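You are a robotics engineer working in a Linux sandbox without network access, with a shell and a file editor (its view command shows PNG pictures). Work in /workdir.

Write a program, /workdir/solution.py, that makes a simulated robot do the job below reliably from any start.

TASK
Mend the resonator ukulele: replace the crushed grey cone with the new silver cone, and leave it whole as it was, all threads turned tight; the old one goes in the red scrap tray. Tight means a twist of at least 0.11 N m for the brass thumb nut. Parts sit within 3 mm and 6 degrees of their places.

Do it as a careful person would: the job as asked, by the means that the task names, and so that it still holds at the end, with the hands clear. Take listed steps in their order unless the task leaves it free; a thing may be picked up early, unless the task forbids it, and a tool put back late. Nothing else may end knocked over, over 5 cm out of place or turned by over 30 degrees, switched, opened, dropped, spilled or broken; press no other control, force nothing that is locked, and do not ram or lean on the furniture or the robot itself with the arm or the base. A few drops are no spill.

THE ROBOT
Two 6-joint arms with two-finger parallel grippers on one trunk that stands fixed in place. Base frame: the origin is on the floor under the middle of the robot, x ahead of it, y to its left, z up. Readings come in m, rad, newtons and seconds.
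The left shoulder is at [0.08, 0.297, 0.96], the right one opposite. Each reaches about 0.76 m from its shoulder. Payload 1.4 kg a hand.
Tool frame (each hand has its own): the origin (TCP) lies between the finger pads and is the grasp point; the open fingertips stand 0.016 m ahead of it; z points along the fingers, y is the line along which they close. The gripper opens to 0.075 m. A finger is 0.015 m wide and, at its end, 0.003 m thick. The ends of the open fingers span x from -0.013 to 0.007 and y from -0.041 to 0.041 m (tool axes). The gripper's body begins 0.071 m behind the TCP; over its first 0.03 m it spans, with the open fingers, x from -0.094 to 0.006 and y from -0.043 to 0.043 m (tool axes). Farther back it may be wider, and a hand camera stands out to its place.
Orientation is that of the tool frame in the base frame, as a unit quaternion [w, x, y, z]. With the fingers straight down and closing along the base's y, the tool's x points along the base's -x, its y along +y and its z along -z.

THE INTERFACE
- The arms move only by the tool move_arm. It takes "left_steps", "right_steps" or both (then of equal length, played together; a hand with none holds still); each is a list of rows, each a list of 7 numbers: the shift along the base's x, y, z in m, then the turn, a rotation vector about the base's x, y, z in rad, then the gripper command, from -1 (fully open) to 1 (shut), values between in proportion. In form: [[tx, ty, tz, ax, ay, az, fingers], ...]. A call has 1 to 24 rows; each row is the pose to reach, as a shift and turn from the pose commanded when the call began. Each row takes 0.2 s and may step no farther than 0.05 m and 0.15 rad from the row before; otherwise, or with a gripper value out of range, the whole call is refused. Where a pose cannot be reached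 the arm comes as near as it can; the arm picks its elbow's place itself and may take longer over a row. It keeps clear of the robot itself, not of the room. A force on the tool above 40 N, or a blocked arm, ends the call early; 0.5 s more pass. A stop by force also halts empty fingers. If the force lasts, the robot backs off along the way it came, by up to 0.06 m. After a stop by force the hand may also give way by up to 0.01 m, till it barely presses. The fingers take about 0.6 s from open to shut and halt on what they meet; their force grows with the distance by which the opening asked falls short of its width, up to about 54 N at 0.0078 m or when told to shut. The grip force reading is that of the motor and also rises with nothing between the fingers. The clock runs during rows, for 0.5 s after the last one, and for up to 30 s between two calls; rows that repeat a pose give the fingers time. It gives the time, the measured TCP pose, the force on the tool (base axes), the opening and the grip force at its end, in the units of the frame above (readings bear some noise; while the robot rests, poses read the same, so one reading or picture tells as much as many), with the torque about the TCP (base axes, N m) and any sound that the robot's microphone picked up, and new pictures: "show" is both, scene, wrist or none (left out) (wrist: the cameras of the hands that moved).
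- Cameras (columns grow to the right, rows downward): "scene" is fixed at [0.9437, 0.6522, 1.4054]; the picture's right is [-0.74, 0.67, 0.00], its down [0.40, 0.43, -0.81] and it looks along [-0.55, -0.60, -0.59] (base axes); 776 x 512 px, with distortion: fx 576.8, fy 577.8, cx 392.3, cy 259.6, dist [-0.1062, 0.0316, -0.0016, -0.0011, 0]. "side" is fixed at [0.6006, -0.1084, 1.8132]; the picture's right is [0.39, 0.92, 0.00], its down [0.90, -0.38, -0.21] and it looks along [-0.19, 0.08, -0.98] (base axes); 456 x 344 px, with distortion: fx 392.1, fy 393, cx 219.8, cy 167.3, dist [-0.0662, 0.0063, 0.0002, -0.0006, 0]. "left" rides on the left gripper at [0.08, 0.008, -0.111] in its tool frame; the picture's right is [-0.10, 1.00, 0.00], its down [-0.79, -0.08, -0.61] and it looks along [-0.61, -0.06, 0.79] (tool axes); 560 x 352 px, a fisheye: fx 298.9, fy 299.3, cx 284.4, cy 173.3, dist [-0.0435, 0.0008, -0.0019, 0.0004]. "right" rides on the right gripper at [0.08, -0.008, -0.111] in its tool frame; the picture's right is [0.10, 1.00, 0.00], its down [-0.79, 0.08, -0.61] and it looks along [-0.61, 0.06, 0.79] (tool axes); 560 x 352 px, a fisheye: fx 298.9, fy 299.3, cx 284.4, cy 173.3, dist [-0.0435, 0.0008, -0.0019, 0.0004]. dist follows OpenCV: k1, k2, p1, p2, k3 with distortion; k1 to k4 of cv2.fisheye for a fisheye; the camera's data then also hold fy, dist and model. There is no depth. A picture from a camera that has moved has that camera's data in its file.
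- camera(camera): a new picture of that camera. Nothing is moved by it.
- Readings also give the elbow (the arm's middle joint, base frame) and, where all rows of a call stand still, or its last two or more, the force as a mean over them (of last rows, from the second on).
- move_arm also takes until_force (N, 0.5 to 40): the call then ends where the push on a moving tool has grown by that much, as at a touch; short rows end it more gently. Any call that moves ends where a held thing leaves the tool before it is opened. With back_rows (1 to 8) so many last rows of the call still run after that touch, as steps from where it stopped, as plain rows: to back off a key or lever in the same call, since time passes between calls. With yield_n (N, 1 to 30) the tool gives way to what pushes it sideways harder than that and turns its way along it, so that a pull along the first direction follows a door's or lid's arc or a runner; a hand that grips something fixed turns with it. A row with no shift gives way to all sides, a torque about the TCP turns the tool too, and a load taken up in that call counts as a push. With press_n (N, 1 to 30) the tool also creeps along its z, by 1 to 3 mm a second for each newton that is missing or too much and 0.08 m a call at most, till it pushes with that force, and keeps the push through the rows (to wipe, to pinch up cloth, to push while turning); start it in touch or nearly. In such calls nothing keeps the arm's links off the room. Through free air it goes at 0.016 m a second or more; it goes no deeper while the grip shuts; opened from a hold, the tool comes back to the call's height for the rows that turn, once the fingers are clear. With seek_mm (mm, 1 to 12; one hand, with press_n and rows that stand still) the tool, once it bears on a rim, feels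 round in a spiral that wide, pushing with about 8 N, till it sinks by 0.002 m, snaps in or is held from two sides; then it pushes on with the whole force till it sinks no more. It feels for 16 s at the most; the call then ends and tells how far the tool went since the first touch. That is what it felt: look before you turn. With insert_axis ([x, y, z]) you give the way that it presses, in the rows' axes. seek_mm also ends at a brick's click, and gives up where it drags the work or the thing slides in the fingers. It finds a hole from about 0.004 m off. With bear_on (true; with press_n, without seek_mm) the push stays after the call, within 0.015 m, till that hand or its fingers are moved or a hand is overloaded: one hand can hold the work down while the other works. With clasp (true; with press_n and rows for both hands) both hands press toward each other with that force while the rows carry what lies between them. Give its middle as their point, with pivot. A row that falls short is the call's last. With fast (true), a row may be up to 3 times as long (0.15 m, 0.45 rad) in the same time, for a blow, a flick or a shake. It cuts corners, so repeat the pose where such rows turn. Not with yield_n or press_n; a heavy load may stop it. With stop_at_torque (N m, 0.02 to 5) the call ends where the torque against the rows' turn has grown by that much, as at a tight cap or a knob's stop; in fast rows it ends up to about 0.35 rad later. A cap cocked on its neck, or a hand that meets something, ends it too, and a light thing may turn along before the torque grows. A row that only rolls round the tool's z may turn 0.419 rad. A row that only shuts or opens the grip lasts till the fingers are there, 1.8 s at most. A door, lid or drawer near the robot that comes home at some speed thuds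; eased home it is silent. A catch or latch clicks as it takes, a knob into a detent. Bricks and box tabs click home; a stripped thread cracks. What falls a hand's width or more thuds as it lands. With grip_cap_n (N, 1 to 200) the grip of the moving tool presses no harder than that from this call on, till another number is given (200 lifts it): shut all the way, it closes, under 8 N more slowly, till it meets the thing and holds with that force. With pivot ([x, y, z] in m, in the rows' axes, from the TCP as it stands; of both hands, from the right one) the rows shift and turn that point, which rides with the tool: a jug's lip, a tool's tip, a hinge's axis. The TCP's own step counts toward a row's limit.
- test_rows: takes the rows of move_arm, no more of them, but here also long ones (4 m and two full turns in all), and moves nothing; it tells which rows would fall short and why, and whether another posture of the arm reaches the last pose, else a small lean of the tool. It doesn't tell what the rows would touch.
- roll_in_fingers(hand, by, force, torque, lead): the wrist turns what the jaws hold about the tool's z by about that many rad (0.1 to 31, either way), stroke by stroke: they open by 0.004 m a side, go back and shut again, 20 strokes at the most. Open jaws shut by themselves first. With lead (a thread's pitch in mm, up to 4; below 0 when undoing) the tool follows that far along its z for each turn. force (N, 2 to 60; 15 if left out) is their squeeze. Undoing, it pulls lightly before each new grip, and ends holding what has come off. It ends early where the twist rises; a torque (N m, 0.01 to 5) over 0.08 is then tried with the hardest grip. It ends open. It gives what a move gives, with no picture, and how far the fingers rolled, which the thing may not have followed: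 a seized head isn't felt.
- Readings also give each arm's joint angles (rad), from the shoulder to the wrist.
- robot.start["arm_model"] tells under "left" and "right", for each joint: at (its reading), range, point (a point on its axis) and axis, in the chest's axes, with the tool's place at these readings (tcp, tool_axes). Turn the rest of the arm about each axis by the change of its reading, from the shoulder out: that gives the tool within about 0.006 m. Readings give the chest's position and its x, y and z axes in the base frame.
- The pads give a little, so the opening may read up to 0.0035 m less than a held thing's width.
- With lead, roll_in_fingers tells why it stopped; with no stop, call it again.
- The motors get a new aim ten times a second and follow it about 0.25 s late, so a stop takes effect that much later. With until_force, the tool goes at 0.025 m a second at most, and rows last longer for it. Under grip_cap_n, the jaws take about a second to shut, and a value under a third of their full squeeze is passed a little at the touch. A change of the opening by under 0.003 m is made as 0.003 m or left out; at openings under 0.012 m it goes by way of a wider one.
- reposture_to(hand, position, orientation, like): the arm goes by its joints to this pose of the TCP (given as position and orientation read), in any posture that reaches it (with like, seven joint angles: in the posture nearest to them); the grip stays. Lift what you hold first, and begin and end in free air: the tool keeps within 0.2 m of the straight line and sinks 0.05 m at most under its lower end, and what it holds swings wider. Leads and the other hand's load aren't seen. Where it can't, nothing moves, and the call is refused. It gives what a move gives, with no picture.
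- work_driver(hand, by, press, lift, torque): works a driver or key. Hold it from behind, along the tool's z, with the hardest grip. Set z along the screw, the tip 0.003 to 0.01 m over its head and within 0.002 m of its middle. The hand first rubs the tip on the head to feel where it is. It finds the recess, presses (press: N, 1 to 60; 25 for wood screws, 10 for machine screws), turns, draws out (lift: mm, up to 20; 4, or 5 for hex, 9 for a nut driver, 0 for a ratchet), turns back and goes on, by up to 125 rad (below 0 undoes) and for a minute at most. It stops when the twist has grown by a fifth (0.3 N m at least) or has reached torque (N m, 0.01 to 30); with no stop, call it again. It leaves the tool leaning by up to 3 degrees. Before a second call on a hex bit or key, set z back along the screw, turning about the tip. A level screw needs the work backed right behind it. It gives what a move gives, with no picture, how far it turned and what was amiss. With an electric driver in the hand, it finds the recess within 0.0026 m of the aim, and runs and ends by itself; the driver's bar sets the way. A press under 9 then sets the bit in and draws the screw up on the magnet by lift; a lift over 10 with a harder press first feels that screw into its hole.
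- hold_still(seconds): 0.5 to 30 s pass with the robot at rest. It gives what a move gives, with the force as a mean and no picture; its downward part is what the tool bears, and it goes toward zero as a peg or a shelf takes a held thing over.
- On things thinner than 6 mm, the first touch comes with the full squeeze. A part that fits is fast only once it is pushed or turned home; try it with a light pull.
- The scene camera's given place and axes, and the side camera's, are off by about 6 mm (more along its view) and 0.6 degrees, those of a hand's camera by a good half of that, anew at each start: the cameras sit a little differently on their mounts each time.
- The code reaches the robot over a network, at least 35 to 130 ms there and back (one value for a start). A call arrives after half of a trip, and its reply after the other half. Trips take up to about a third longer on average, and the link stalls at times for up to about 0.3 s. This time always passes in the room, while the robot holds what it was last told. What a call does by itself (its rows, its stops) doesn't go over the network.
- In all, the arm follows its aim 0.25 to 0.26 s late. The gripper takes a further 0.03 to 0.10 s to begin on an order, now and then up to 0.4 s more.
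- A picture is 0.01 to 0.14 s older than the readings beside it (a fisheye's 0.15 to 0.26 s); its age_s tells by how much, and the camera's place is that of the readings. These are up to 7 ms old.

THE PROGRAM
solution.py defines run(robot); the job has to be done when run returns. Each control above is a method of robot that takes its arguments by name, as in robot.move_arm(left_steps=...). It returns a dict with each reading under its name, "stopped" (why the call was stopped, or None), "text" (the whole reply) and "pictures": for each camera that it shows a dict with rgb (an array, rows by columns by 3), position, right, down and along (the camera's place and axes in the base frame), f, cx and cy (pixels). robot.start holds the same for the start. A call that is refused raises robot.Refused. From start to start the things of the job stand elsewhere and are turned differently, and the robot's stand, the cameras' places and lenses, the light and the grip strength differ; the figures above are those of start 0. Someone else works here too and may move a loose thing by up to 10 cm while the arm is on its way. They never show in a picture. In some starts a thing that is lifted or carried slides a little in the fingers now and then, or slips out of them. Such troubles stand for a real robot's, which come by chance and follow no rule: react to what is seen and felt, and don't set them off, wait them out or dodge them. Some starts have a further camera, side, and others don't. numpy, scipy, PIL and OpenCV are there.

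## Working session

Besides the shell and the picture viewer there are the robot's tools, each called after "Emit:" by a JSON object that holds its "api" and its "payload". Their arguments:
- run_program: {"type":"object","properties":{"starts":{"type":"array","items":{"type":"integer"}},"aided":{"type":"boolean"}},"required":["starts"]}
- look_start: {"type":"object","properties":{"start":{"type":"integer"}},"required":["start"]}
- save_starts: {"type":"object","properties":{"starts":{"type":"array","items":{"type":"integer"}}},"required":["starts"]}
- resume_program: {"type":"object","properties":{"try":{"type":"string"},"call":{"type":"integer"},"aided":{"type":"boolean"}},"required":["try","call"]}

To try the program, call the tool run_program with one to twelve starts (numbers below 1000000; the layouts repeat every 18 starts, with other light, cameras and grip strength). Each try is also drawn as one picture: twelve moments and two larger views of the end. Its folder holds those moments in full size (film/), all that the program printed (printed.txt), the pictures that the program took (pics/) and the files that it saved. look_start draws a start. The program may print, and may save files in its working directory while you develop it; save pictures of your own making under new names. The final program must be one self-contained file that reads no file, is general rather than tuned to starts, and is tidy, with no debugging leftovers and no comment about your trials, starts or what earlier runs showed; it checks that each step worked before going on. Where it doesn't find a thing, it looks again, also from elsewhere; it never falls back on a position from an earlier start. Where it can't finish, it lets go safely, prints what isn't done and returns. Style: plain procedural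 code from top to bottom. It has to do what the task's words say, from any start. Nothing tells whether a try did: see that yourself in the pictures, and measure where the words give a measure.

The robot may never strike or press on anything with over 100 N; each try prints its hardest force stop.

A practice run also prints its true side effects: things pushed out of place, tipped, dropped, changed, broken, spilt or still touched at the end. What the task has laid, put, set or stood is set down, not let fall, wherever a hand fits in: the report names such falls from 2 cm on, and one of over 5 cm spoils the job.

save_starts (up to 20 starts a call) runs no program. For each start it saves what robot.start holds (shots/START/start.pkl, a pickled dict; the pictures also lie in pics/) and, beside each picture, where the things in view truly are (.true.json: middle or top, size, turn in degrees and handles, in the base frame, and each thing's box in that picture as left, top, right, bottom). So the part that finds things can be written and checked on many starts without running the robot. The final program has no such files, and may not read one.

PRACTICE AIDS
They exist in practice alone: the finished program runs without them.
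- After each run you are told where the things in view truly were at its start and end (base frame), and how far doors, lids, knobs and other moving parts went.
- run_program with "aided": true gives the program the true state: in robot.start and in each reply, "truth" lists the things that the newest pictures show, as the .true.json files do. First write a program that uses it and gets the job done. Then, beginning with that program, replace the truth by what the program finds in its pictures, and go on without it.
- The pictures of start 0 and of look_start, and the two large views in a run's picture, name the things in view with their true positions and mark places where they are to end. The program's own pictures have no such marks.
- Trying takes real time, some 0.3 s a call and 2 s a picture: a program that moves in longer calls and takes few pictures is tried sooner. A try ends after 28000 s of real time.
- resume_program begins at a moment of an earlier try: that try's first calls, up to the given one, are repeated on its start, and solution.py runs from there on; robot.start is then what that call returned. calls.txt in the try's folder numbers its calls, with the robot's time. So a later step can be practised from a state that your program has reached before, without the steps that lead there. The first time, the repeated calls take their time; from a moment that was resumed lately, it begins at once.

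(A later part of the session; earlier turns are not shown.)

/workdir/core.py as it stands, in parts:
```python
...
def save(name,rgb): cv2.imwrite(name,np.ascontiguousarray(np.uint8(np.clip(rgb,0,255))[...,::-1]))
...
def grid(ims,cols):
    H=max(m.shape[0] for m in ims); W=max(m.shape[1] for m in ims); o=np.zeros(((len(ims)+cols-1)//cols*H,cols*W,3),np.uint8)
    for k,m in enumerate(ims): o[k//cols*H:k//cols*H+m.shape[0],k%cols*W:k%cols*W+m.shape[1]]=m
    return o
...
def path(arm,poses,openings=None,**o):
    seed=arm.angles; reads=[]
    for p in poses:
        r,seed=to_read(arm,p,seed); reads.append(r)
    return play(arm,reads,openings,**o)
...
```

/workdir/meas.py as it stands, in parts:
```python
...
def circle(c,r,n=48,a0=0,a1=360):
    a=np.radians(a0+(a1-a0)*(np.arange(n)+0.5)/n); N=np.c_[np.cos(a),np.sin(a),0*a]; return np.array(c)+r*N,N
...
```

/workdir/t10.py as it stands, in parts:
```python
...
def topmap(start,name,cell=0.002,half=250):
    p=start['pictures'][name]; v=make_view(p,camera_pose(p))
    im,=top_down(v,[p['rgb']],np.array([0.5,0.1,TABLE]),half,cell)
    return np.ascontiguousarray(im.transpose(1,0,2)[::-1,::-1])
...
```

```bash
cd /workdir && cat src/c_vision.py src/d_arm.py src/e_move.py
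```

```text
# ---------------------------------------------------------------- finding outlines in pictures

def make_view(picture, pose):
    """A picture split into colour contrasts, with the camera's pose and the pixels that may be used."""
    rgb = cv2.GaussianBlur(picture['rgb'].astype(np.float32), (0, 0), 0.6)
    r, g, b = np.moveaxis(rgb, -1, 0)
    layers = np.stack([(r + g + b) / 3, g - r, (r + g) / 2 - b, b - r, 120 * (r + g - 2 * b) / (r + g + 30)])
    scale = cv2.GaussianBlur(layers[LIGHT], (0, 0), 2) + 30
    return SimpleNamespace(lens=picture, pose=pose, rgb=rgb, layers=layers, scale=scale,
                           clear=np.ones(r.shape, np.float32))


def hide(view, points, margin=3):
    """Leave out the part of the picture that a convex thing covers."""
    hull = cv2.convexHull(np.clip(project(view, points), -2000, 2000).round().astype(np.int32))
    cv2.fillConvexPoly(view.clear, hull, 0)
    cv2.polylines(view.clear, [hull], True, 0, 2 * margin)


def sample(image, pixels):
    return map_coordinates(image, [pixels[..., 1], pixels[..., 0]], order=1)


def showing(view, shape, pose):
    """Which points of an outline show from the side on which the camera is."""
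    toward = apply(inv(pose), view.pose[:3, 3]) - shape[:, :3]
    return shape[:, 8] * (toward[:, 0] * shape[:, 4] - toward[:, 1] * shape[:, 3]) >= 0


def top_down(view, images, middle, half, cell):
    """Images laid flat on the level plane through middle; rows run along y, columns along x."""
    steps = np.arange(-half, half + 1) * cell
    x, y = np.meshgrid(middle[0] + steps, middle[1] + steps)
    pixels = project(view, np.stack([x, y, np.full_like(x, middle[2])], -1)).astype(np.float32)
    return [cv2.remap(image, pixels[..., 0], pixels[..., 1], cv2.INTER_LINEAR) for image in images]


def search(view, shape, guess, reach, turns=(0.0,), cell=MM, count=1):
    """Slide an outline over the plane of its guessed pose: the best (score, pose) pairs."""
    eye = view.pose[:3, 3]
    plane = apply(guess, shape[:, :3])[:, 2].mean()
    size = int(1.3 * norm(shape[:, :2], axis=1).max() / cell) + 12
    span = int(reach / cell) + 1
    middle = np.r_[guess[:2, 3], plane]
    clear, scale, *layers = top_down(view, [view.clear, view.scale, *view.layers], middle, size + span, cell)
    clear = cv2.erode(clear, np.ones((5, 5)))
    slopes = {}
    for layer in np.unique(shape[:, 6]).astype(int):
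        flat = cv2.GaussianBlur(layers[layer], (0, 0), 1.0)
        slope = (cv2.Sobel(flat, -1, 1, 0) + 1j * cv2.Sobel(flat, -1, 0, 1)) / np.maximum(scale, 1)
        slopes[layer] = clear * slope / (abs(slope) + 0.15)
    best, best_turn = np.full((2 * span + 1,) * 2, -1.0), np.zeros((2 * span + 1,) * 2)
    for turn in turns:
        pose = guess @ level(0, 0, 0, turn)
        points, along = apply(pose, shape[:, :3]), shape[:, 3:6] @ pose[:3, :3].T
        shown = showing(view, shape, pose)
        points = eye + (points - eye) * ((plane - eye[2]) / (points[:, 2] - eye[2]))[:, None]
        column, row = np.clip(((points - middle)[:, :2] / cell).round().astype(int) + size, 0, 2 * size).T
        outward = along[:, 1] - 1j * along[:, 0]
        score = 0
        for layer, slope in slopes.items():
            for signed in (True, False):
                chosen = shown & (shape[:, 6] == layer) & ((shape[:, 7] != 0) == signed)
                if chosen.any():
                    stencil = np.zeros((2 * size + 1,) * 2, complex)
                    np.add.at(stencil, (row[chosen], column[chosen]),
                              (outward * shape[:, 7] if signed else outward ** 2)[chosen])
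                    field = slope if signed else slope ** 2 / (abs(slope) + 1e-9)
                    for part in (np.real, np.imag):
                        score = score + cv2.matchTemplate(np.float32(part(field)), np.float32(part(stencil)),
                                                          cv2.TM_CCORR) / shown.sum()
        best_turn[score > best] = turn
        best = np.maximum(best, score)
    found = []
    for _ in range(count):
        row, column = np.unravel_index(best.argmax(), best.shape)
        shift = level((column - span) * cell, (row - span) * cell, 0)
        found.append((best[row, column], shift @ guess @ level(0, 0, 0, best_turn[row, column])))
        cv2.circle(best, (int(column), int(row)), 5, -1, -1)
    return found


def find_edges(view, shape, pose, width):
    """Across each point of an outline, the strongest fitting edge within width pixels."""
    points = apply(pose, shape[:, :3])
    pixels = project(view, points)
    along = project(view, points + 0.1 * MM * shape[:, 3:6] @ pose[:3, :3].T) - pixels
    across = np.c_[-along[:, 1], along[:, 0]] / (norm(along, axis=1)[:, None] + 1e-12)
    steps = np.arange(-width - 1, width + 1.01, 0.25)
    track = pixels[:, None] + across[:, None] * steps[:, None]
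    profile = np.zeros(track.shape[:2])
    for layer in np.unique(shape[:, 6]).astype(int):
        profile[shape[:, 6] == layer] = sample(view.layers[layer], track[shape[:, 6] == layer])
    rise = profile[:, 8:] - profile[:, :-8]
    rise = np.where(shape[:, 7:8] == 0, abs(rise), rise * shape[:, 7:8])
    peak, each = rise.argmax(1), np.arange(len(shape))
    inner = np.clip(peak, 1, rise.shape[1] - 2)
    a, b, c = rise[each, inner - 1], rise[each, inner], rise[each, inner + 1]
    offset = steps[4:-4][inner] + 0.25 * np.clip(0.5 * (a - c) / (a - 2 * b + c - 1e-9), -1, 1)
    visible = (sample(view.clear, track[:, [0, len(steps) // 2, -1]]) > 0.99).all(1) & showing(view, shape, pose)
    strong = visible & (peak == inner) & (b > 0.045 * sample(view.scale, pixels))
    return pixels + across * offset[:, None], across, visible, strong


def fit(views, shape, start, spread, guess=None, widths=(4, 3, 2, 2)):
    """Fit an outline's pose to the edges in the views, near guess as far as spread says.

    Gives the pose, the share of the visible outline that lies on an edge, and how many points do.
    """
    guess = start if guess is None else guess
    x = untwist(inv(guess) @ start) / spread

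    def misses(x):
        points = apply(guess @ twist(x * spread), shape[:, :3])
        return np.concatenate([((project(view, points) - edge) * across).sum(1)[strong]
                               for view, (edge, across, _, strong) in zip(views, edges)])

    for width in widths:
        edges = [find_edges(view, shape, guess @ twist(x * spread), width) for view in views]
        for _ in range(4):
            miss = misses(x)
            slope = np.stack([(misses(x + 1e-3 * step) - miss) / 1e-3 for step in np.eye(6)], 1)
            weight = 2 / (1 + (miss / (0.25 * width)) ** 2)
            x = x - np.linalg.solve(slope.T * weight @ slope + np.eye(6), slope.T @ (weight * miss) + x)
    hits = int((abs(misses(x)) < 0.9).sum())
    return guess @ twist(x * spread), hits / max(1, sum(edge[2].sum() for edge in edges)), hits


def freedom(slide, rise, slant, turn):
    """Spread of a fit: millimetres along and above the thing's plane, degrees of slant and turn."""
    return np.array([slide * MM, slide * MM, rise * MM, slant * DEG, slant * DEG, turn * DEG])


# ---------------------------------------------------------------- the arms: read pose and true pose

JOINTS = [0, 1, 3, 4, 5, 6]


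def make_arm(robot, side):
    start, model = robot.start, robot.start['arm_model'][side]
    chest = rigid(squared_up(np.array(start['chest axes']).T), start['chest position'])
    axes = np.array(model['axis'])[JOINTS] @ chest[:3, :3].T
    arm = SimpleNamespace(robot=robot, side=side, axes=axes / norm(axes, axis=1)[:, None],
                          pivots=apply(chest, np.array(model['point'])[JOINTS]),
                          zero=np.array(model['at'])[JOINTS], limits=np.array(model['range'])[JOINTS],
                          tool=chest @ rigid(squared_up(np.array(model['tool_axes']).T), model['tcp']),
                          errors=np.zeros(len(ERROR_SPREAD)), opening=0.075, load=None)
    take_reading(arm, start)
    arm.aim = arm.read
    arm.mount = arm.given_mount = inv(arm.read) @ camera_pose(start['pictures'][side])
    return arm


def take_reading(arm, reply):
    w, x, y, z = reply[arm.side + '_orientation']
    arm.reply = reply
    arm.read = rigid(Rotation.from_quat([x, y, z, w]).as_matrix(), reply[arm.side + '_position'])
    arm.angles = np.array(reply[arm.side + '_joint angles'])[JOINTS]
    arm.gap = reply[arm.side + '_finger_gap']


def chain(arm, angles):
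    """The tool's pose, and the joints' axes and pivots, at these joint angles."""
    pose, axes, pivots = np.eye(4), np.zeros((6, 3)), np.zeros((6, 3))
    for j in range(6):
        axes[j], pivots[j] = pose[:3, :3] @ arm.axes[j], apply(pose, arm.pivots[j])
        turn = rot(arm.axes[j] * (angles[j] - arm.zero[j]))
        pose = pose @ rigid(turn, arm.pivots[j] - turn @ arm.pivots[j])
    return pose @ arm.tool, axes, pivots


def joint_angles(arm, pose, seed=None):
    """Joint angles that give a read pose, elbow up; None beyond the arm's reach."""
    if seed is None:
        wrist = apply(pose, [-0.044, 0, -0.2]) - arm.pivots[0]
        bearing = np.arctan2(wrist[1], wrist[0])
        roll = wrap(np.arctan2(-pose[0, 1], pose[1, 1]) - bearing)
        seed = [bearing * arm.axes[0, 2], 0.7, 1.3, 1.0, np.pi / 2, roll * np.sign(arm.axes[5, 2])]
    angles = np.array(seed, float)
    for _ in range(25):
        tool, axes, pivots = chain(arm, angles)
        miss = np.r_[pose[:3, 3] - tool[:3, 3], 0.2 * cv2.Rodrigues(pose[:3, :3] @ tool[:3, :3].T)[0].ravel()]
        if norm(miss) < 0.02 * MM:
            return angles
        slope = np.r_[np.cross(axes, tool[:3, 3] - pivots).T, 0.2 * axes.T]
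        step = np.linalg.solve(slope.T @ slope + 1e-6 * np.eye(6), slope.T @ miss)
        angles += step * min(1, 0.4 / abs(step).max())
        angles[2] = max(angles[2], 0.3)
    return None


# Errors of an arm: six joint offsets, the sag of three joints under the arm's weight, and a height.
ERROR_SPREAD = np.array([0.01, 0.03, 0.03, 0.03, 0.03, 0.04, 0.03, 0.03, 0.05, 0.004])


def correction(arm, angles, errors):
    """What takes the read pose to the true one at these joint angles."""
    tool, axes, pivots = chain(arm, angles)
    lever = (axes * np.cross(apply(tool, [-0.044, 0, -0.15]) - pivots, -UP)).sum(1)
    offsets = errors[:6] + np.r_[0, errors[6:9], 0, 0] * lever
    return level(0, 0, errors[9]) @ chain(arm, angles + offsets)[0] @ inv(tool)


def true_pose(arm):
    return correction(arm, arm.angles, arm.errors) @ arm.read


def to_read(arm, pose, seed=None):
    """The read pose and the joint angles at which the tool truly has this pose; None, None if there are none."""
    read = pose if seed is None else inv(correction(arm, seed, arm.errors)) @ pose
    for _ in range(2):
        seed = joint_angles(arm, read, seed)
        if seed is None:
            return None, None
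        read = inv(correction(arm, seed, arm.errors)) @ pose
    return read, seed


def hand_pose(point, heading, tilt, pinch=(0, 0, 0)):
    """The tool's pose with its point pinch at point, the fingers leaning toward heading by tilt."""
    turn = rot(UP * heading) @ rot([0, -tilt, 0]) @ np.diag([-1.0, 1.0, -1.0])
    return rigid(turn, point - turn @ np.array(pinch, float))


def calibrate_mount(arm, picture):
    """Find the hand camera's place from the fingers in its picture."""
    view, outline = make_view(picture, arm.given_mount), finger_outline(arm.gap)
    sight = arm.given_mount[:3, 2]
    fits = [fit([view], outline, rigid(place=sight * depth * MM), freedom(10, 10, 0.3, 0.3), np.eye(4),
                (16, 10, 6, 4, 2, 2)) for depth in (-8, 0, 8)]
    pose, share, _ = max(fits, key=lambda found: found[1])
    return inv(pose) @ arm.given_mount, share


def hand_view(arm):
    """The newest picture of the hand's camera, with the fingers left out."""
    tool = true_pose(arm)
    view = make_view(arm.reply['pictures'][arm.side], tool @ arm.mount)
    for block in finger_blocks(arm.gap):
        hide(view, apply(tool, block))
    return view


def calibrate_arm(arm, sightings):
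    """Fit the arm's errors to (joint angles, read pose, the level body's pose in the tool's frame) triples."""
    def misses(x):
        body, rows = level(x[0], x[1], DECK, x[2]), [x[3:]]
        for angles, read, seen in sightings:
            off = untwist(inv(body) @ correction(arm, angles, x[3:] * ERROR_SPREAD) @ read @ seen)
            rows.append(off / freedom(0.6, 0.4, 0.15, 0.15))
        return np.concatenate(rows)

    first = sightings[0][1] @ sightings[0][2]
    result = least_squares(misses, np.r_[first[:2, 3], yaw_of(first), arm.errors / ERROR_SPREAD],
                           loss='soft_l1', f_scale=2, x_scale='jac')
    arm.errors = result.x[3:] * ERROR_SPREAD
    return level(*result.x[:2], DECK, result.x[2]), np.sqrt(np.mean(result.fun ** 2))


# ---------------------------------------------------------------- moving

def play(arm, reads, openings=None, **options):
    """Run rows that go through these read poses, at these finger openings."""
    openings = [arm.opening] * len(reads) if openings is None else openings
    rows = [[*(read[:3, 3] - arm.aim[:3, 3]).tolist(), *rotvec(read[:3, :3] @ arm.aim[:3, :3].T).tolist(),
             float(1 - opening / 0.0375)] for read, opening in zip(reads, openings)]
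    take_reading(arm, arm.robot.move_arm(**{arm.side + '_steps': rows}, **options))
    arm.opening, arm.aim = openings[-1], reads[-1]
    off = untwist(inv(arm.aim) @ arm.read)
    arrived = not arm.reply['stopped'] and norm(off[:3]) < 12 * MM and norm(off[3:]) < 3 * DEG
    if not arrived or 'press_n' in options:
        arm.aim = arm.read
    return arrived


def between(start, end, step=0.03, turn=0.13):
    """Poses on the straight way from start to end, without start."""
    shift, spin = end[:3, 3] - start[:3, 3], rotvec(end[:3, :3] @ start[:3, :3].T)
    count = int(max(norm(shift) / step, norm(spin) / turn)) + 1
    return [rigid(rot(spin * k / count) @ start[:3, :3], start[:3, 3] + shift * k / count)
            for k in range(1, count + 1)]


def move(arm, pose, step=0.03, look=False, **options):
    """Go straight to a true pose."""
    read, _ = to_read(arm, pose, arm.angles)
    if read is None:
        raise Trouble('a pose is out of reach')
    reads = between(arm.aim, read, step)
    while len(reads) > 21:
        if not play(arm, reads[:21], **options):
            return False
        reads = reads[21:]
    if look:
        return play(arm, reads + [read] * 2, show='wrist', **options)
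    return play(arm, reads, **options)


def set_fingers(arm, opening, force=200, look=False):
    play(arm, [arm.aim] * 4, [opening] * 4, grip_cap_n=force, **({'show': 'wrist'} if look else {}))
```

```bash
cd /workdir && cat core.py && cat solution.py
```

```text
import glob as _g
for _f in sorted(_g.glob('/workdir/src/[a-y]_*.py')): exec(compile(open(_f).read(),_f,'exec'))
import pickle, json, time
np.set_printoptions(precision=4,suppress=True,linewidth=170)
def save(name,rgb): cv2.imwrite(name,np.ascontiguousarray(np.uint8(np.clip(rgb,0,255))[...,::-1]))
def fake(start): return SimpleNamespace(start=start)
def show(view,shape=None,pose=None,sc=2,im=None,col=(255,0,255),rad=0.8):
    if im is None: im=cv2.resize(view.lens['rgb'],None,fx=sc,fy=sc,interpolation=cv2.INTER_CUBIC)
    if shape is not None:
        for u in project(view,apply(pose,shape[:,:3])): cv2.circle(im,tuple(int(v) for v in np.round(((u+0.5)*sc-0.5)*16)),int(rad*16),col,-1,cv2.LINE_AA,4)
    return im
def grid(ims,cols):
    H=max(m.shape[0] for m in ims); W=max(m.shape[1] for m in ims); o=np.zeros(((len(ims)+cols-1)//cols*H,cols*W,3),np.uint8)
    for k,m in enumerate(ims): o[k//cols*H:k//cols*H+m.shape[0],k%cols*W:k%cols*W+m.shape[1]]=m
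    return o
def mmdeg(T): x=untwist(T); return np.r_[x[:3]*1e3,np.degrees(x[3:])].round(2)
def truth_of(i):
    T={}
    for f in sorted(_g.glob(f'/workdir/shots/{i}/pics/*.true.json')):
        for t in json.load(open(f))['things']: T[t['name']]=t
    return T
class Rec:
    """robot wrapper that logs everything"""
    def __init__(s,robot): s._r=robot; s.start=robot.start; s.Refused=robot.Refused; s.log=[('start',{},robot.start)]
    def __getattr__(s,n):
        f=getattr(s._r,n)
        def g(**kw):
            r=f(**kw); s.log.append((n,kw,r)); return r
        return g
    def dump(s): pickle.dump(s.log,open('log.pkl','wb'))
def say(arm,tag=''):
    r=arm.reply; h=arm.side
    print(tag,'#%d'%(len(arm.robot.log)-1),'t',r['clock'],'true',(true_pose(arm)[:3,3]*1e3).round(1),'off',((arm.read-arm.aim)[:3,3]*1e3).round(1),'F',r[h+'_ft_force'],'M',r[h+'_moment'],'gap',r[h+'_finger_gap'],r[h+'_finger_force'],r['stopped'] or '',extra(r))
def extra(r):
    return [l for l in r['text'].split('\n') if not l.startswith(('left_','right_','clock','chest','left joints','right joints'))]
def tr(r,name): return [t for t in r.get('truth',[]) if name in t['name']]
def keep(**kw): pickle.dump(kw,open('state.pkl','wb'))
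def calib_session(arm,B):
    arm.mount,sh=calibrate_mount(arm,arm.robot.start['pictures'][arm.side]); S=[]
    c=B[:3,3]; az=np.arctan2(*(c-arm.pivots[0])[1::-1])
    for hd,tilt,z in ((0,10,0.12),(-1,10,0.09),(0,10,0.07),(1,10,0.09),(0.5,25,0.08),(-0.5,25,0.08)):
        move(arm,hand_pose(c+UP*z,az+hd,tilt*DEG,(-0.02,0,0)),look=True)
        v=hand_view(arm); (sc,g),=search(v,WHOLE,B,0.03,np.arange(-6,7,3)*DEG); P,sh,n=fit([v],WHOLE,g,freedom(10,10,3,5))
        S.append((arm.angles,arm.read,inv(true_pose(arm))@P)); B,e=calibrate_arm(arm,S); print('cal',round(sc,2),round(sh,2),n,round(e,2))
    print(arm.errors); return B
def restore(robot,run,call,side='left'):
    """arm and log as they were at a call of an earlier run"""
    log=pickle.load(open(f'/workdir/runs/{run}/log.pkl','rb'))[:call+1]; st=pickle.load(open(f'/workdir/runs/{run}/state.pkl','rb'))
    arm=make_arm(fake(log[0][2]),side); arm.robot=robot; robot.log[:]=log; robot.start=log[0][2]
    if side=='left': arm.errors,arm.mount=st['errors'],st['mount']
    aim=arm.read
    for n,kw,r in log[1:]:
        if side+'_position' in r: take_reading(arm,r)
        if side+'_steps' in kw and n=='move_arm':
            row=np.array(kw[side+'_steps'][-1]); aim=rigid(rot(row[3:6])@aim[:3,:3],aim[:3,3]+row[:3]); arm.opening=(1-row[6])*0.0375
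            off=untwist(inv(aim)@arm.read)
            if r['stopped'] or 'press_n' in kw or norm(off[:3])>0.012: aim=arm.read
    arm.aim=aim; keep(**st); return arm,st
def path(arm,poses,openings=None,**o):
    seed=arm.angles; reads=[]
    for p in poses:
        r,seed=to_read(arm,p,seed); reads.append(r)
    return play(arm,reads,openings,**o)
def azim(arm,p): return np.arctan2(*(p-arm.pivots[0])[1::-1])
def brief(arm,name): return [(t['centre'],t['yaw'],t['tilt'],t['foot_top_z'][0]) for t in tr(arm.reply,name)]
def N(arm): return '#%d t%.0f'%(len(arm.robot.log)-1,arm.reply['clock'])
BARE=np.vstack([PLATE,SOUND_HOLES])
TIP=(0,0,0.016)
def views_of(run,calls,side='left',st=None):
    log=pickle.load(open(f'/workdir/runs/{run}/log.pkl','rb')); st=st or pickle.load(open(f'/workdir/runs/{run}/state.pkl','rb'))
    arm=make_arm(fake(log[0][2]),side); arm.errors,arm.mount=st['errors'],st['mount']; out=[]
    for c in calls:
        take_reading(arm,log[c][2]); v=hand_view(arm); v.tool=true_pose(arm); v.reply=log[c][2]; out.append(v)
    return out,st
def measure(views,poses,fn,x0,name='',widths=(6,4,3,2)):
    x=np.array(x0,float)
    for w in widths:
        E=[find_edges(v,fn(*x),P,w) for v,P in zip(views,poses)]
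        f=lambda x: np.concatenate([((project(v,apply(P,fn(*x)[:,:3]))-e)*a).sum(1)[s] for v,P,(e,a,_,s) in zip(views,poses,E)])
        r=least_squares(f,x,loss='cauchy',f_scale=0.15*w); x=r.x
    print(name,x.round(2),len(r.fun),'of',sum(e[2].sum() for e in E),'mad',np.median(abs(r.fun)).round(2)); return x
def pinch_pose(point,heading,tilt):
    x=0.006*min(tilt/0.9,1)
    return hand_pose(np.array(point)+UP*(0.006-x)*np.sin(tilt),heading,tilt,(x,0,0.016))
def fix(arm,shape,guess,spread,tag='',reach=0,turns=(0.,),v=None):
    v=v or hand_view(arm); g=guess
    if reach: (sc,g),=search(v,shape,guess,reach,turns,cell=0.0007 if reach<0.02 else 0.001)
    P,sh,n=fit([v],shape,g,spread,widths=(5,3,2,2))
    print('   fix',tag,N(arm),round(sh,2),n,mmdeg(inv(guess)@P)); return P
def exact(arm,pose,look=True):
    move(arm,pose); read,_=to_read(arm,pose,arm.angles); a=arm.aim.copy(); a[:3,3]+=read[:3,3]-arm.read[:3,3]
    play(arm,[a]*2,**({'show':'wrist'} if look else {})); print('   exact',N(arm),mmdeg(inv(rigid(place=pose[:3,3]))@true_pose(arm)@inv(rigid(pose[:3,:3]))))
def nudge(arm,shifts,**o):
    a=arm.aim; return play(arm,[level(*s)@a for s in shifts],**o)
def disc_pts(P,r,z0,z1): return apply(P,np.vstack([ring(0,0,z,r,24,0,0)[:,:3] for z in (z0,z1)]))
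def seat(arm,Q,held,B,drop,tag,name,off=(0,0,0)):
    """Q seated pose of the thing; drop = height at which it meets the pin"""
    T=lambda z: level(*off)@raised(Q,z)@inv(held)
    exact(arm,T(drop+0.002),look=False); base=raised(arm.aim,0)
    rel=lambda: mmdeg(inv(Q)@true_pose(arm)@held)
    print(tag,'over',N(arm),rel())
    nudge(arm,[(0,0,-z) for z in np.linspace(0,drop+0.002+0.003,5)[1:]],show='wrist'); print(tag,'down',N(arm),rel(),arm.reply['left_ft_force'],brief(arm,name))
    for r in (0.002,0.0035):
        if rel()[2]<1.5: break
        nudge(arm,[(r*np.cos(a),r*np.sin(a),0) for a in np.arange(12)*np.pi/4]+[(0,0,0)],show='wrist'); print(tag,'wiggle',N(arm),rel(),arm.reply['left_ft_force'],brief(arm,name))
import sys; sys.path.insert(0,'/workdir')
from core import *
def run(robot):
    robot=Rec(robot)
    try: go(robot)
    finally: robot.dump()
def go(robot):
    arm,st=restore(robot,'013_start10',243); B=st['B5']; tilt=10*DEG
    p=apply(B,STUDS[0]); az=azim(arm,p)
    P=lambda h,z=0.003: pinch_pose(apply(B,STUDS[0]+UP*z),az+h,tilt)
    hd=lambda: np.arctan2(-true_pose(arm)[0,1],true_pose(arm)[1,1])-az
    move(arm,P(1.9,0.05))
    for tilt in (10*DEG,35*DEG):
      for sp in (0.05,0.12):
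        for th in (0.05,0.1,0.18):
            move(arm,P(0.6,0.05)); path(arm,[P(0.6-sp*i,0.05) for i in range(1,11)],stop_at_torque=th)
            print(round(tilt/DEG),sp,th,'turned %.2f'%(0.6-hd()),bool(arm.reply['stopped']))
            if not arm.reply['stopped']: break
    tilt=10*DEG; move(arm,P(1.5,0.05)); move(arm,P(1.5)); h=1.5
    play(arm,[arm.aim]*3,[0]*3,grip_cap_n=35); say(arm)
    for th,sp in ((0.18,0.12),(0.18,0.05),(5,0.1)):
        path(arm,[P(h-sp*i) for i in range(1,8)],stop_at_torque=th,show='wrist'); print(th,'turned %.3f'%(h-hd()),bool(arm.reply['stopped']),arm.reply['left_moment'],arm.reply['left_finger_force'],brief(arm,'nut')[0][1],brief(arm,'body')[0][:2],extra(arm.reply)[-1:]); h=hd()
    play(arm,[arm.aim]*3,[0]*3,grip_cap_n=200)
    for k in range(2):
        path(arm,[P(h-0.1*i) for i in range(1,9)],show='wrist'); print('full turned %.3f'%(h-hd()),arm.reply['left_moment'],arm.reply['left_finger_force'],brief(arm,'nut')[0][1],brief(arm,'body')[0][:2],extra(arm.reply)); h=hd()
```

```bash
cd /workdir && ls runs runs/* | head -120; nproc; free -g; cat t10.py; cat t16.py; python3 -c "
import json
d=json.load(open('shots/4/pics/000_side.true.json')) if __import__('os').path.exists('shots/4/pics/000_side.true.json') else None
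d=json.load(open('shots/4/pics/000_scene.true.json'))
for t in d['things']: print(t)
"
```

```text
runs:
002_start3
003_start10
003_start3
004_start10
004_start3
005_start3
006_start10
007_start10
008_start10
009_start10
010_start10
011_start10
012_start10
013_start10
014_start10
015_start10

runs/002_start3:
calls.txt
film
film.png
log.pkl
pics
printed.txt
solution.py

runs/003_start10:
calls.txt
film
film.png
log.pkl
pics
printed.txt
solution.py

runs/003_start3:
calls.txt
film
film.png
log.pkl
pics
printed.txt
solution.py

runs/004_start10:
calls.txt
film
film.png
log.pkl
pics
printed.txt
solution.py

runs/004_start3:
calls.txt
film
film.png
log.pkl
pics
printed.txt
solution.py

runs/005_start3:
calls.txt
film
film.png
log.pkl
pics
printed.txt
solution.py

runs/006_start10:
calls.txt
film
film.png
log.pkl
pics
printed.txt
solution.py
state.pkl

runs/007_start10:
calls.txt
film
film.png
log.pkl
pics
printed.txt
solution.py
state.pkl

runs/008_start10:
calls.txt
film
film.png
log.pkl
pics
printed.txt
solution.py
state.pkl

runs/009_start10:
calls.txt
film
film.png
log.pkl
pics
printed.txt
solution.py
state.pkl

runs/010_start10:
calls.txt
film
film.png
log.pkl
pics
printed.txt
solution.py
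2
               total        used        free      shared  buff/cache   available
Mem:               3           0           3           0           0           3
Swap:              0           0           0
from core import *
import sys
def topmap(start,name,cell=0.002,half=250):
    p=start['pictures'][name]; v=make_view(p,camera_pose(p))
    im,=top_down(v,[p['rgb']],np.array([0.5,0.1,TABLE]),half,cell)
    return np.ascontiguousarray(im.transpose(1,0,2)[::-1,::-1])
if __name__=='__main__':
    ims=[]
    for i in map(int,sys.argv[1:]):
        st=pickle.load(open(f'shots/{i}/start.pkl','rb'))
        for n in ('scene','side'):
            im=topmap(st,n)
            for x in np.arange(0.1,1.0,0.1): cv2.putText(im,'%.1f'%x,(0,int(250-(x-0.5)/0.002)),0,0.4,(255,255,0))
            for y in np.arange(-0.3,0.6,0.1): cv2.putText(im,'%.1f'%y,(int(250-(y-0.1)/0.002),495),0,0.4,(255,255,0))
            ims.append(im)
    save('v/a.png',grid(ims,2))
from core import *
def cut(v,S,P,half=45,sc=5):
    im=show(v,S[showing(v,S,P)],P,sc,rad=1.2); u=(project(v,apply(P,S[:,:3].mean(0)))*sc).astype(int); h=half*sc
    im=np.pad(im,((h,h),(h,h),(0,0))); u=np.clip(u,0,[560*sc,352*sc]); return im[u[1]:u[1]+2*h,u[0]:u[0]+2*h]
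if __name__=='__main__':
    V,st=views_of('009_start10',[35,37,59,61,83,85,54,78]); ims=[]
    for k,v in enumerate(V):
        g=level(*apply(v.tool,TIP)-UP*0.003) if k in (0,2,4,6,7) else level(*apply(v.tool,TIP)[:2],TABLE)
        (sc,g),=search(v,NUT,g,0.01,cell=0.0005); P,sh,n=fit([v],NUT,g,freedom(3,0.7,1,0.01)); print(round(sc,2),round(sh,2),n,mmdeg(inv(v.tool)@P)[:3],P[2,3]); ims.append(cut(v,NUT,P,35))
    V,st=views_of('010_start10',range(100,105)); B=st['B']
    for v in V:
        Bv,sh,n=fit([v],BODY,B,freedom(3,2,0.5,1)); print('body',round(sh,2),n,mmdeg(inv(B)@Bv))
        (sc,g),=search(v,BRIDGE,raised(Bv,0.007),0.01,np.arange(-10,11,5)*DEG,cell=0.0007); P,sh,n=fit([v],BRIDGE,g,freedom(3,1,1,5)); print('   bridge',round(sc,2),round(sh,2),n,mmdeg(inv(Bv)@P)); ims.append(cut(v,BRIDGE,P,58,3))
    V,st=views_of('010_start10',range(105,110))
    for v in V:
        (sc,g),=search(v,CONE,level(0.318,0.393,TABLE),0.05); P,sh,n=fit([v],CONE,g,freedom(3,3,1,.01)); print('cone',round(sc,2),round(sh,2),n,mmdeg(P))
    save('v/a.png',grid(ims,5))
{'name': 'teal resonator ukulele body', 'centre': [0.451, 0.112, 0.774], 'size': [0.274, 0.2, 0.068], 'yaw': -98.0, 'tilt': 0, 'foot_top_z': [0.74, 0.808], 'box': [322, 249, 443, 380]}
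{'name': 'new silver cone', 'centre': [0.49, 0.363, 0.759], 'size': [0.151, 0.151, 0.037], 'yaw': -90.0, 'tilt': 1, 'foot_top_z': [0.74, 0.779], 'handles': [[0.49, 0.363, 0.767]], 'box': [369, 397, 475, 487]}
{'name': 'round wooden bridge', 'centre': [0.456, 0.149, 0.813], 'size': [0.044, 0.044, 0.016], 'yaw': -98.0, 'tilt': 0, 'foot_top_z': [0.805, 0.821], 'box': [369, 301, 396, 317]}
{'name': 'silver cover plate', 'centre': [0.456, 0.149, 0.813], 'size': [0.189, 0.189, 0.03], 'yaw': -98.0, 'tilt': 0, 'foot_top_z': [0.798, 0.827], 'handles': [[0.456, 0.149, 0.826]], 'box': [325, 274, 439, 353]}
{'name': 'brass thumb nut', 'centre': [0.468, 0.234, 0.805], 'size': [0.016, 0.016, 0.009], 'yaw': -98.0, 'tilt': 0, 'foot_top_z': [0.8, 0.809], 'box': [392, 339, 403, 350]}
{'name': 'brass thumb nut', 'centre': [0.513, 0.086, 0.805], 'size': [0.016, 0.016, 0.009], 'yaw': -98.0, 'tilt': 0, 'foot_top_z': [0.8, 0.809], 'box': [332, 290, 341, 300]}
{'name': 'brass thumb nut', 'centre': [0.384, 0.104, 0.805], 'size': [0.016, 0.016, 0.009], 'yaw': -98.0, 'tilt': 0, 'foot_top_z': [0.8, 0.809], 'box': [404, 275, 414, 285]}
{'name': 'crushed grey cone', 'centre': [0.456, 0.149, 0.792], 'size': [0.151, 0.151, 0.037], 'yaw': -98.0, 'tilt': 0, 'foot_top_z': [0.774, 0.811], 'handles': [[0.456, 0.149, 0.8]], 'box': [365, 300, 399, 318]}
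{'name': 'scrap', 'top': [0.424, -0.226, 0.744], 'size': [0.189, 0.189], 'yaw': -80.0}
{'name': 'red scrap tray', 'centre': [0.424, -0.226, 0.754], 'size': [0.195, 0.195, 0.028], 'yaw': -80.0, 'tilt': 0, 'foot_top_z': [0.74, 0.768], 'box': [270, 182, 386, 255]}
{'name': 'brass baseplate', 'centre': [0.6, -0.202, 0.747], 'size': [0.129, 0.057, 0.014], 'yaw': -90.0, 'tilt': 0, 'foot_top_z': [0.74, 0.754], 'box': [236, 227, 272, 265]}
```

View /workdir/start0/pics/000_scene.png

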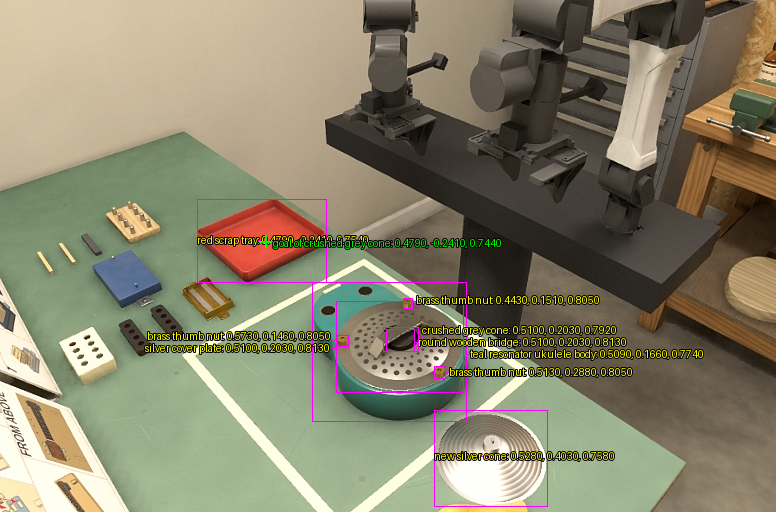

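```bash
cd /workdir && cat > t20.py <<'E'
from core import *
from t10 import topmap
import sys
ims=[]
for i in map(int,sys.argv[2:]):
    st=pickle.load(open(f'shots/{i}/start.pkl','rb'))
    im=topmap(st,sys.argv[1] if sys.argv[1] in st['pictures'] else 'scene')
    for x in np.arange(0.1,1.0,0.1): cv2.putText(im,'%.1f'%x,(0,int(250-(x-0.5)/0.002)),0,0.4,(255,255,0))
    for y in np.arange(-0.3,0.6,0.1): cv2.putText(im,'%.1f'%y,(int(250-(y-0.1)/0.002),495),0,0.4,(255,255,0))
    for y in (0.3,-0.3):
        for r in (0.2,0.4,0.55): cv2.circle(im,(int(250-(y-0.1)/0.002),int(250+0.44/0.002)),int(r/0.002),(255,0,255) if y>0 else (0,255,255),1)
    cv2.putText(im,str(i)+(' side' if 'side' in st['pictures'] else ''),(200,20),0,0.7,(255,255,255),2)
    ims.append(im)
save('v/a.png',grid(ims,3))
E
python3 t20.py side 0 1 2 3 4 5 6 7 8; cp v/a.png v/b.png; python3 t20.py side 9 10 11 12 13 14 15 16 17
```

```text
(no output)
```

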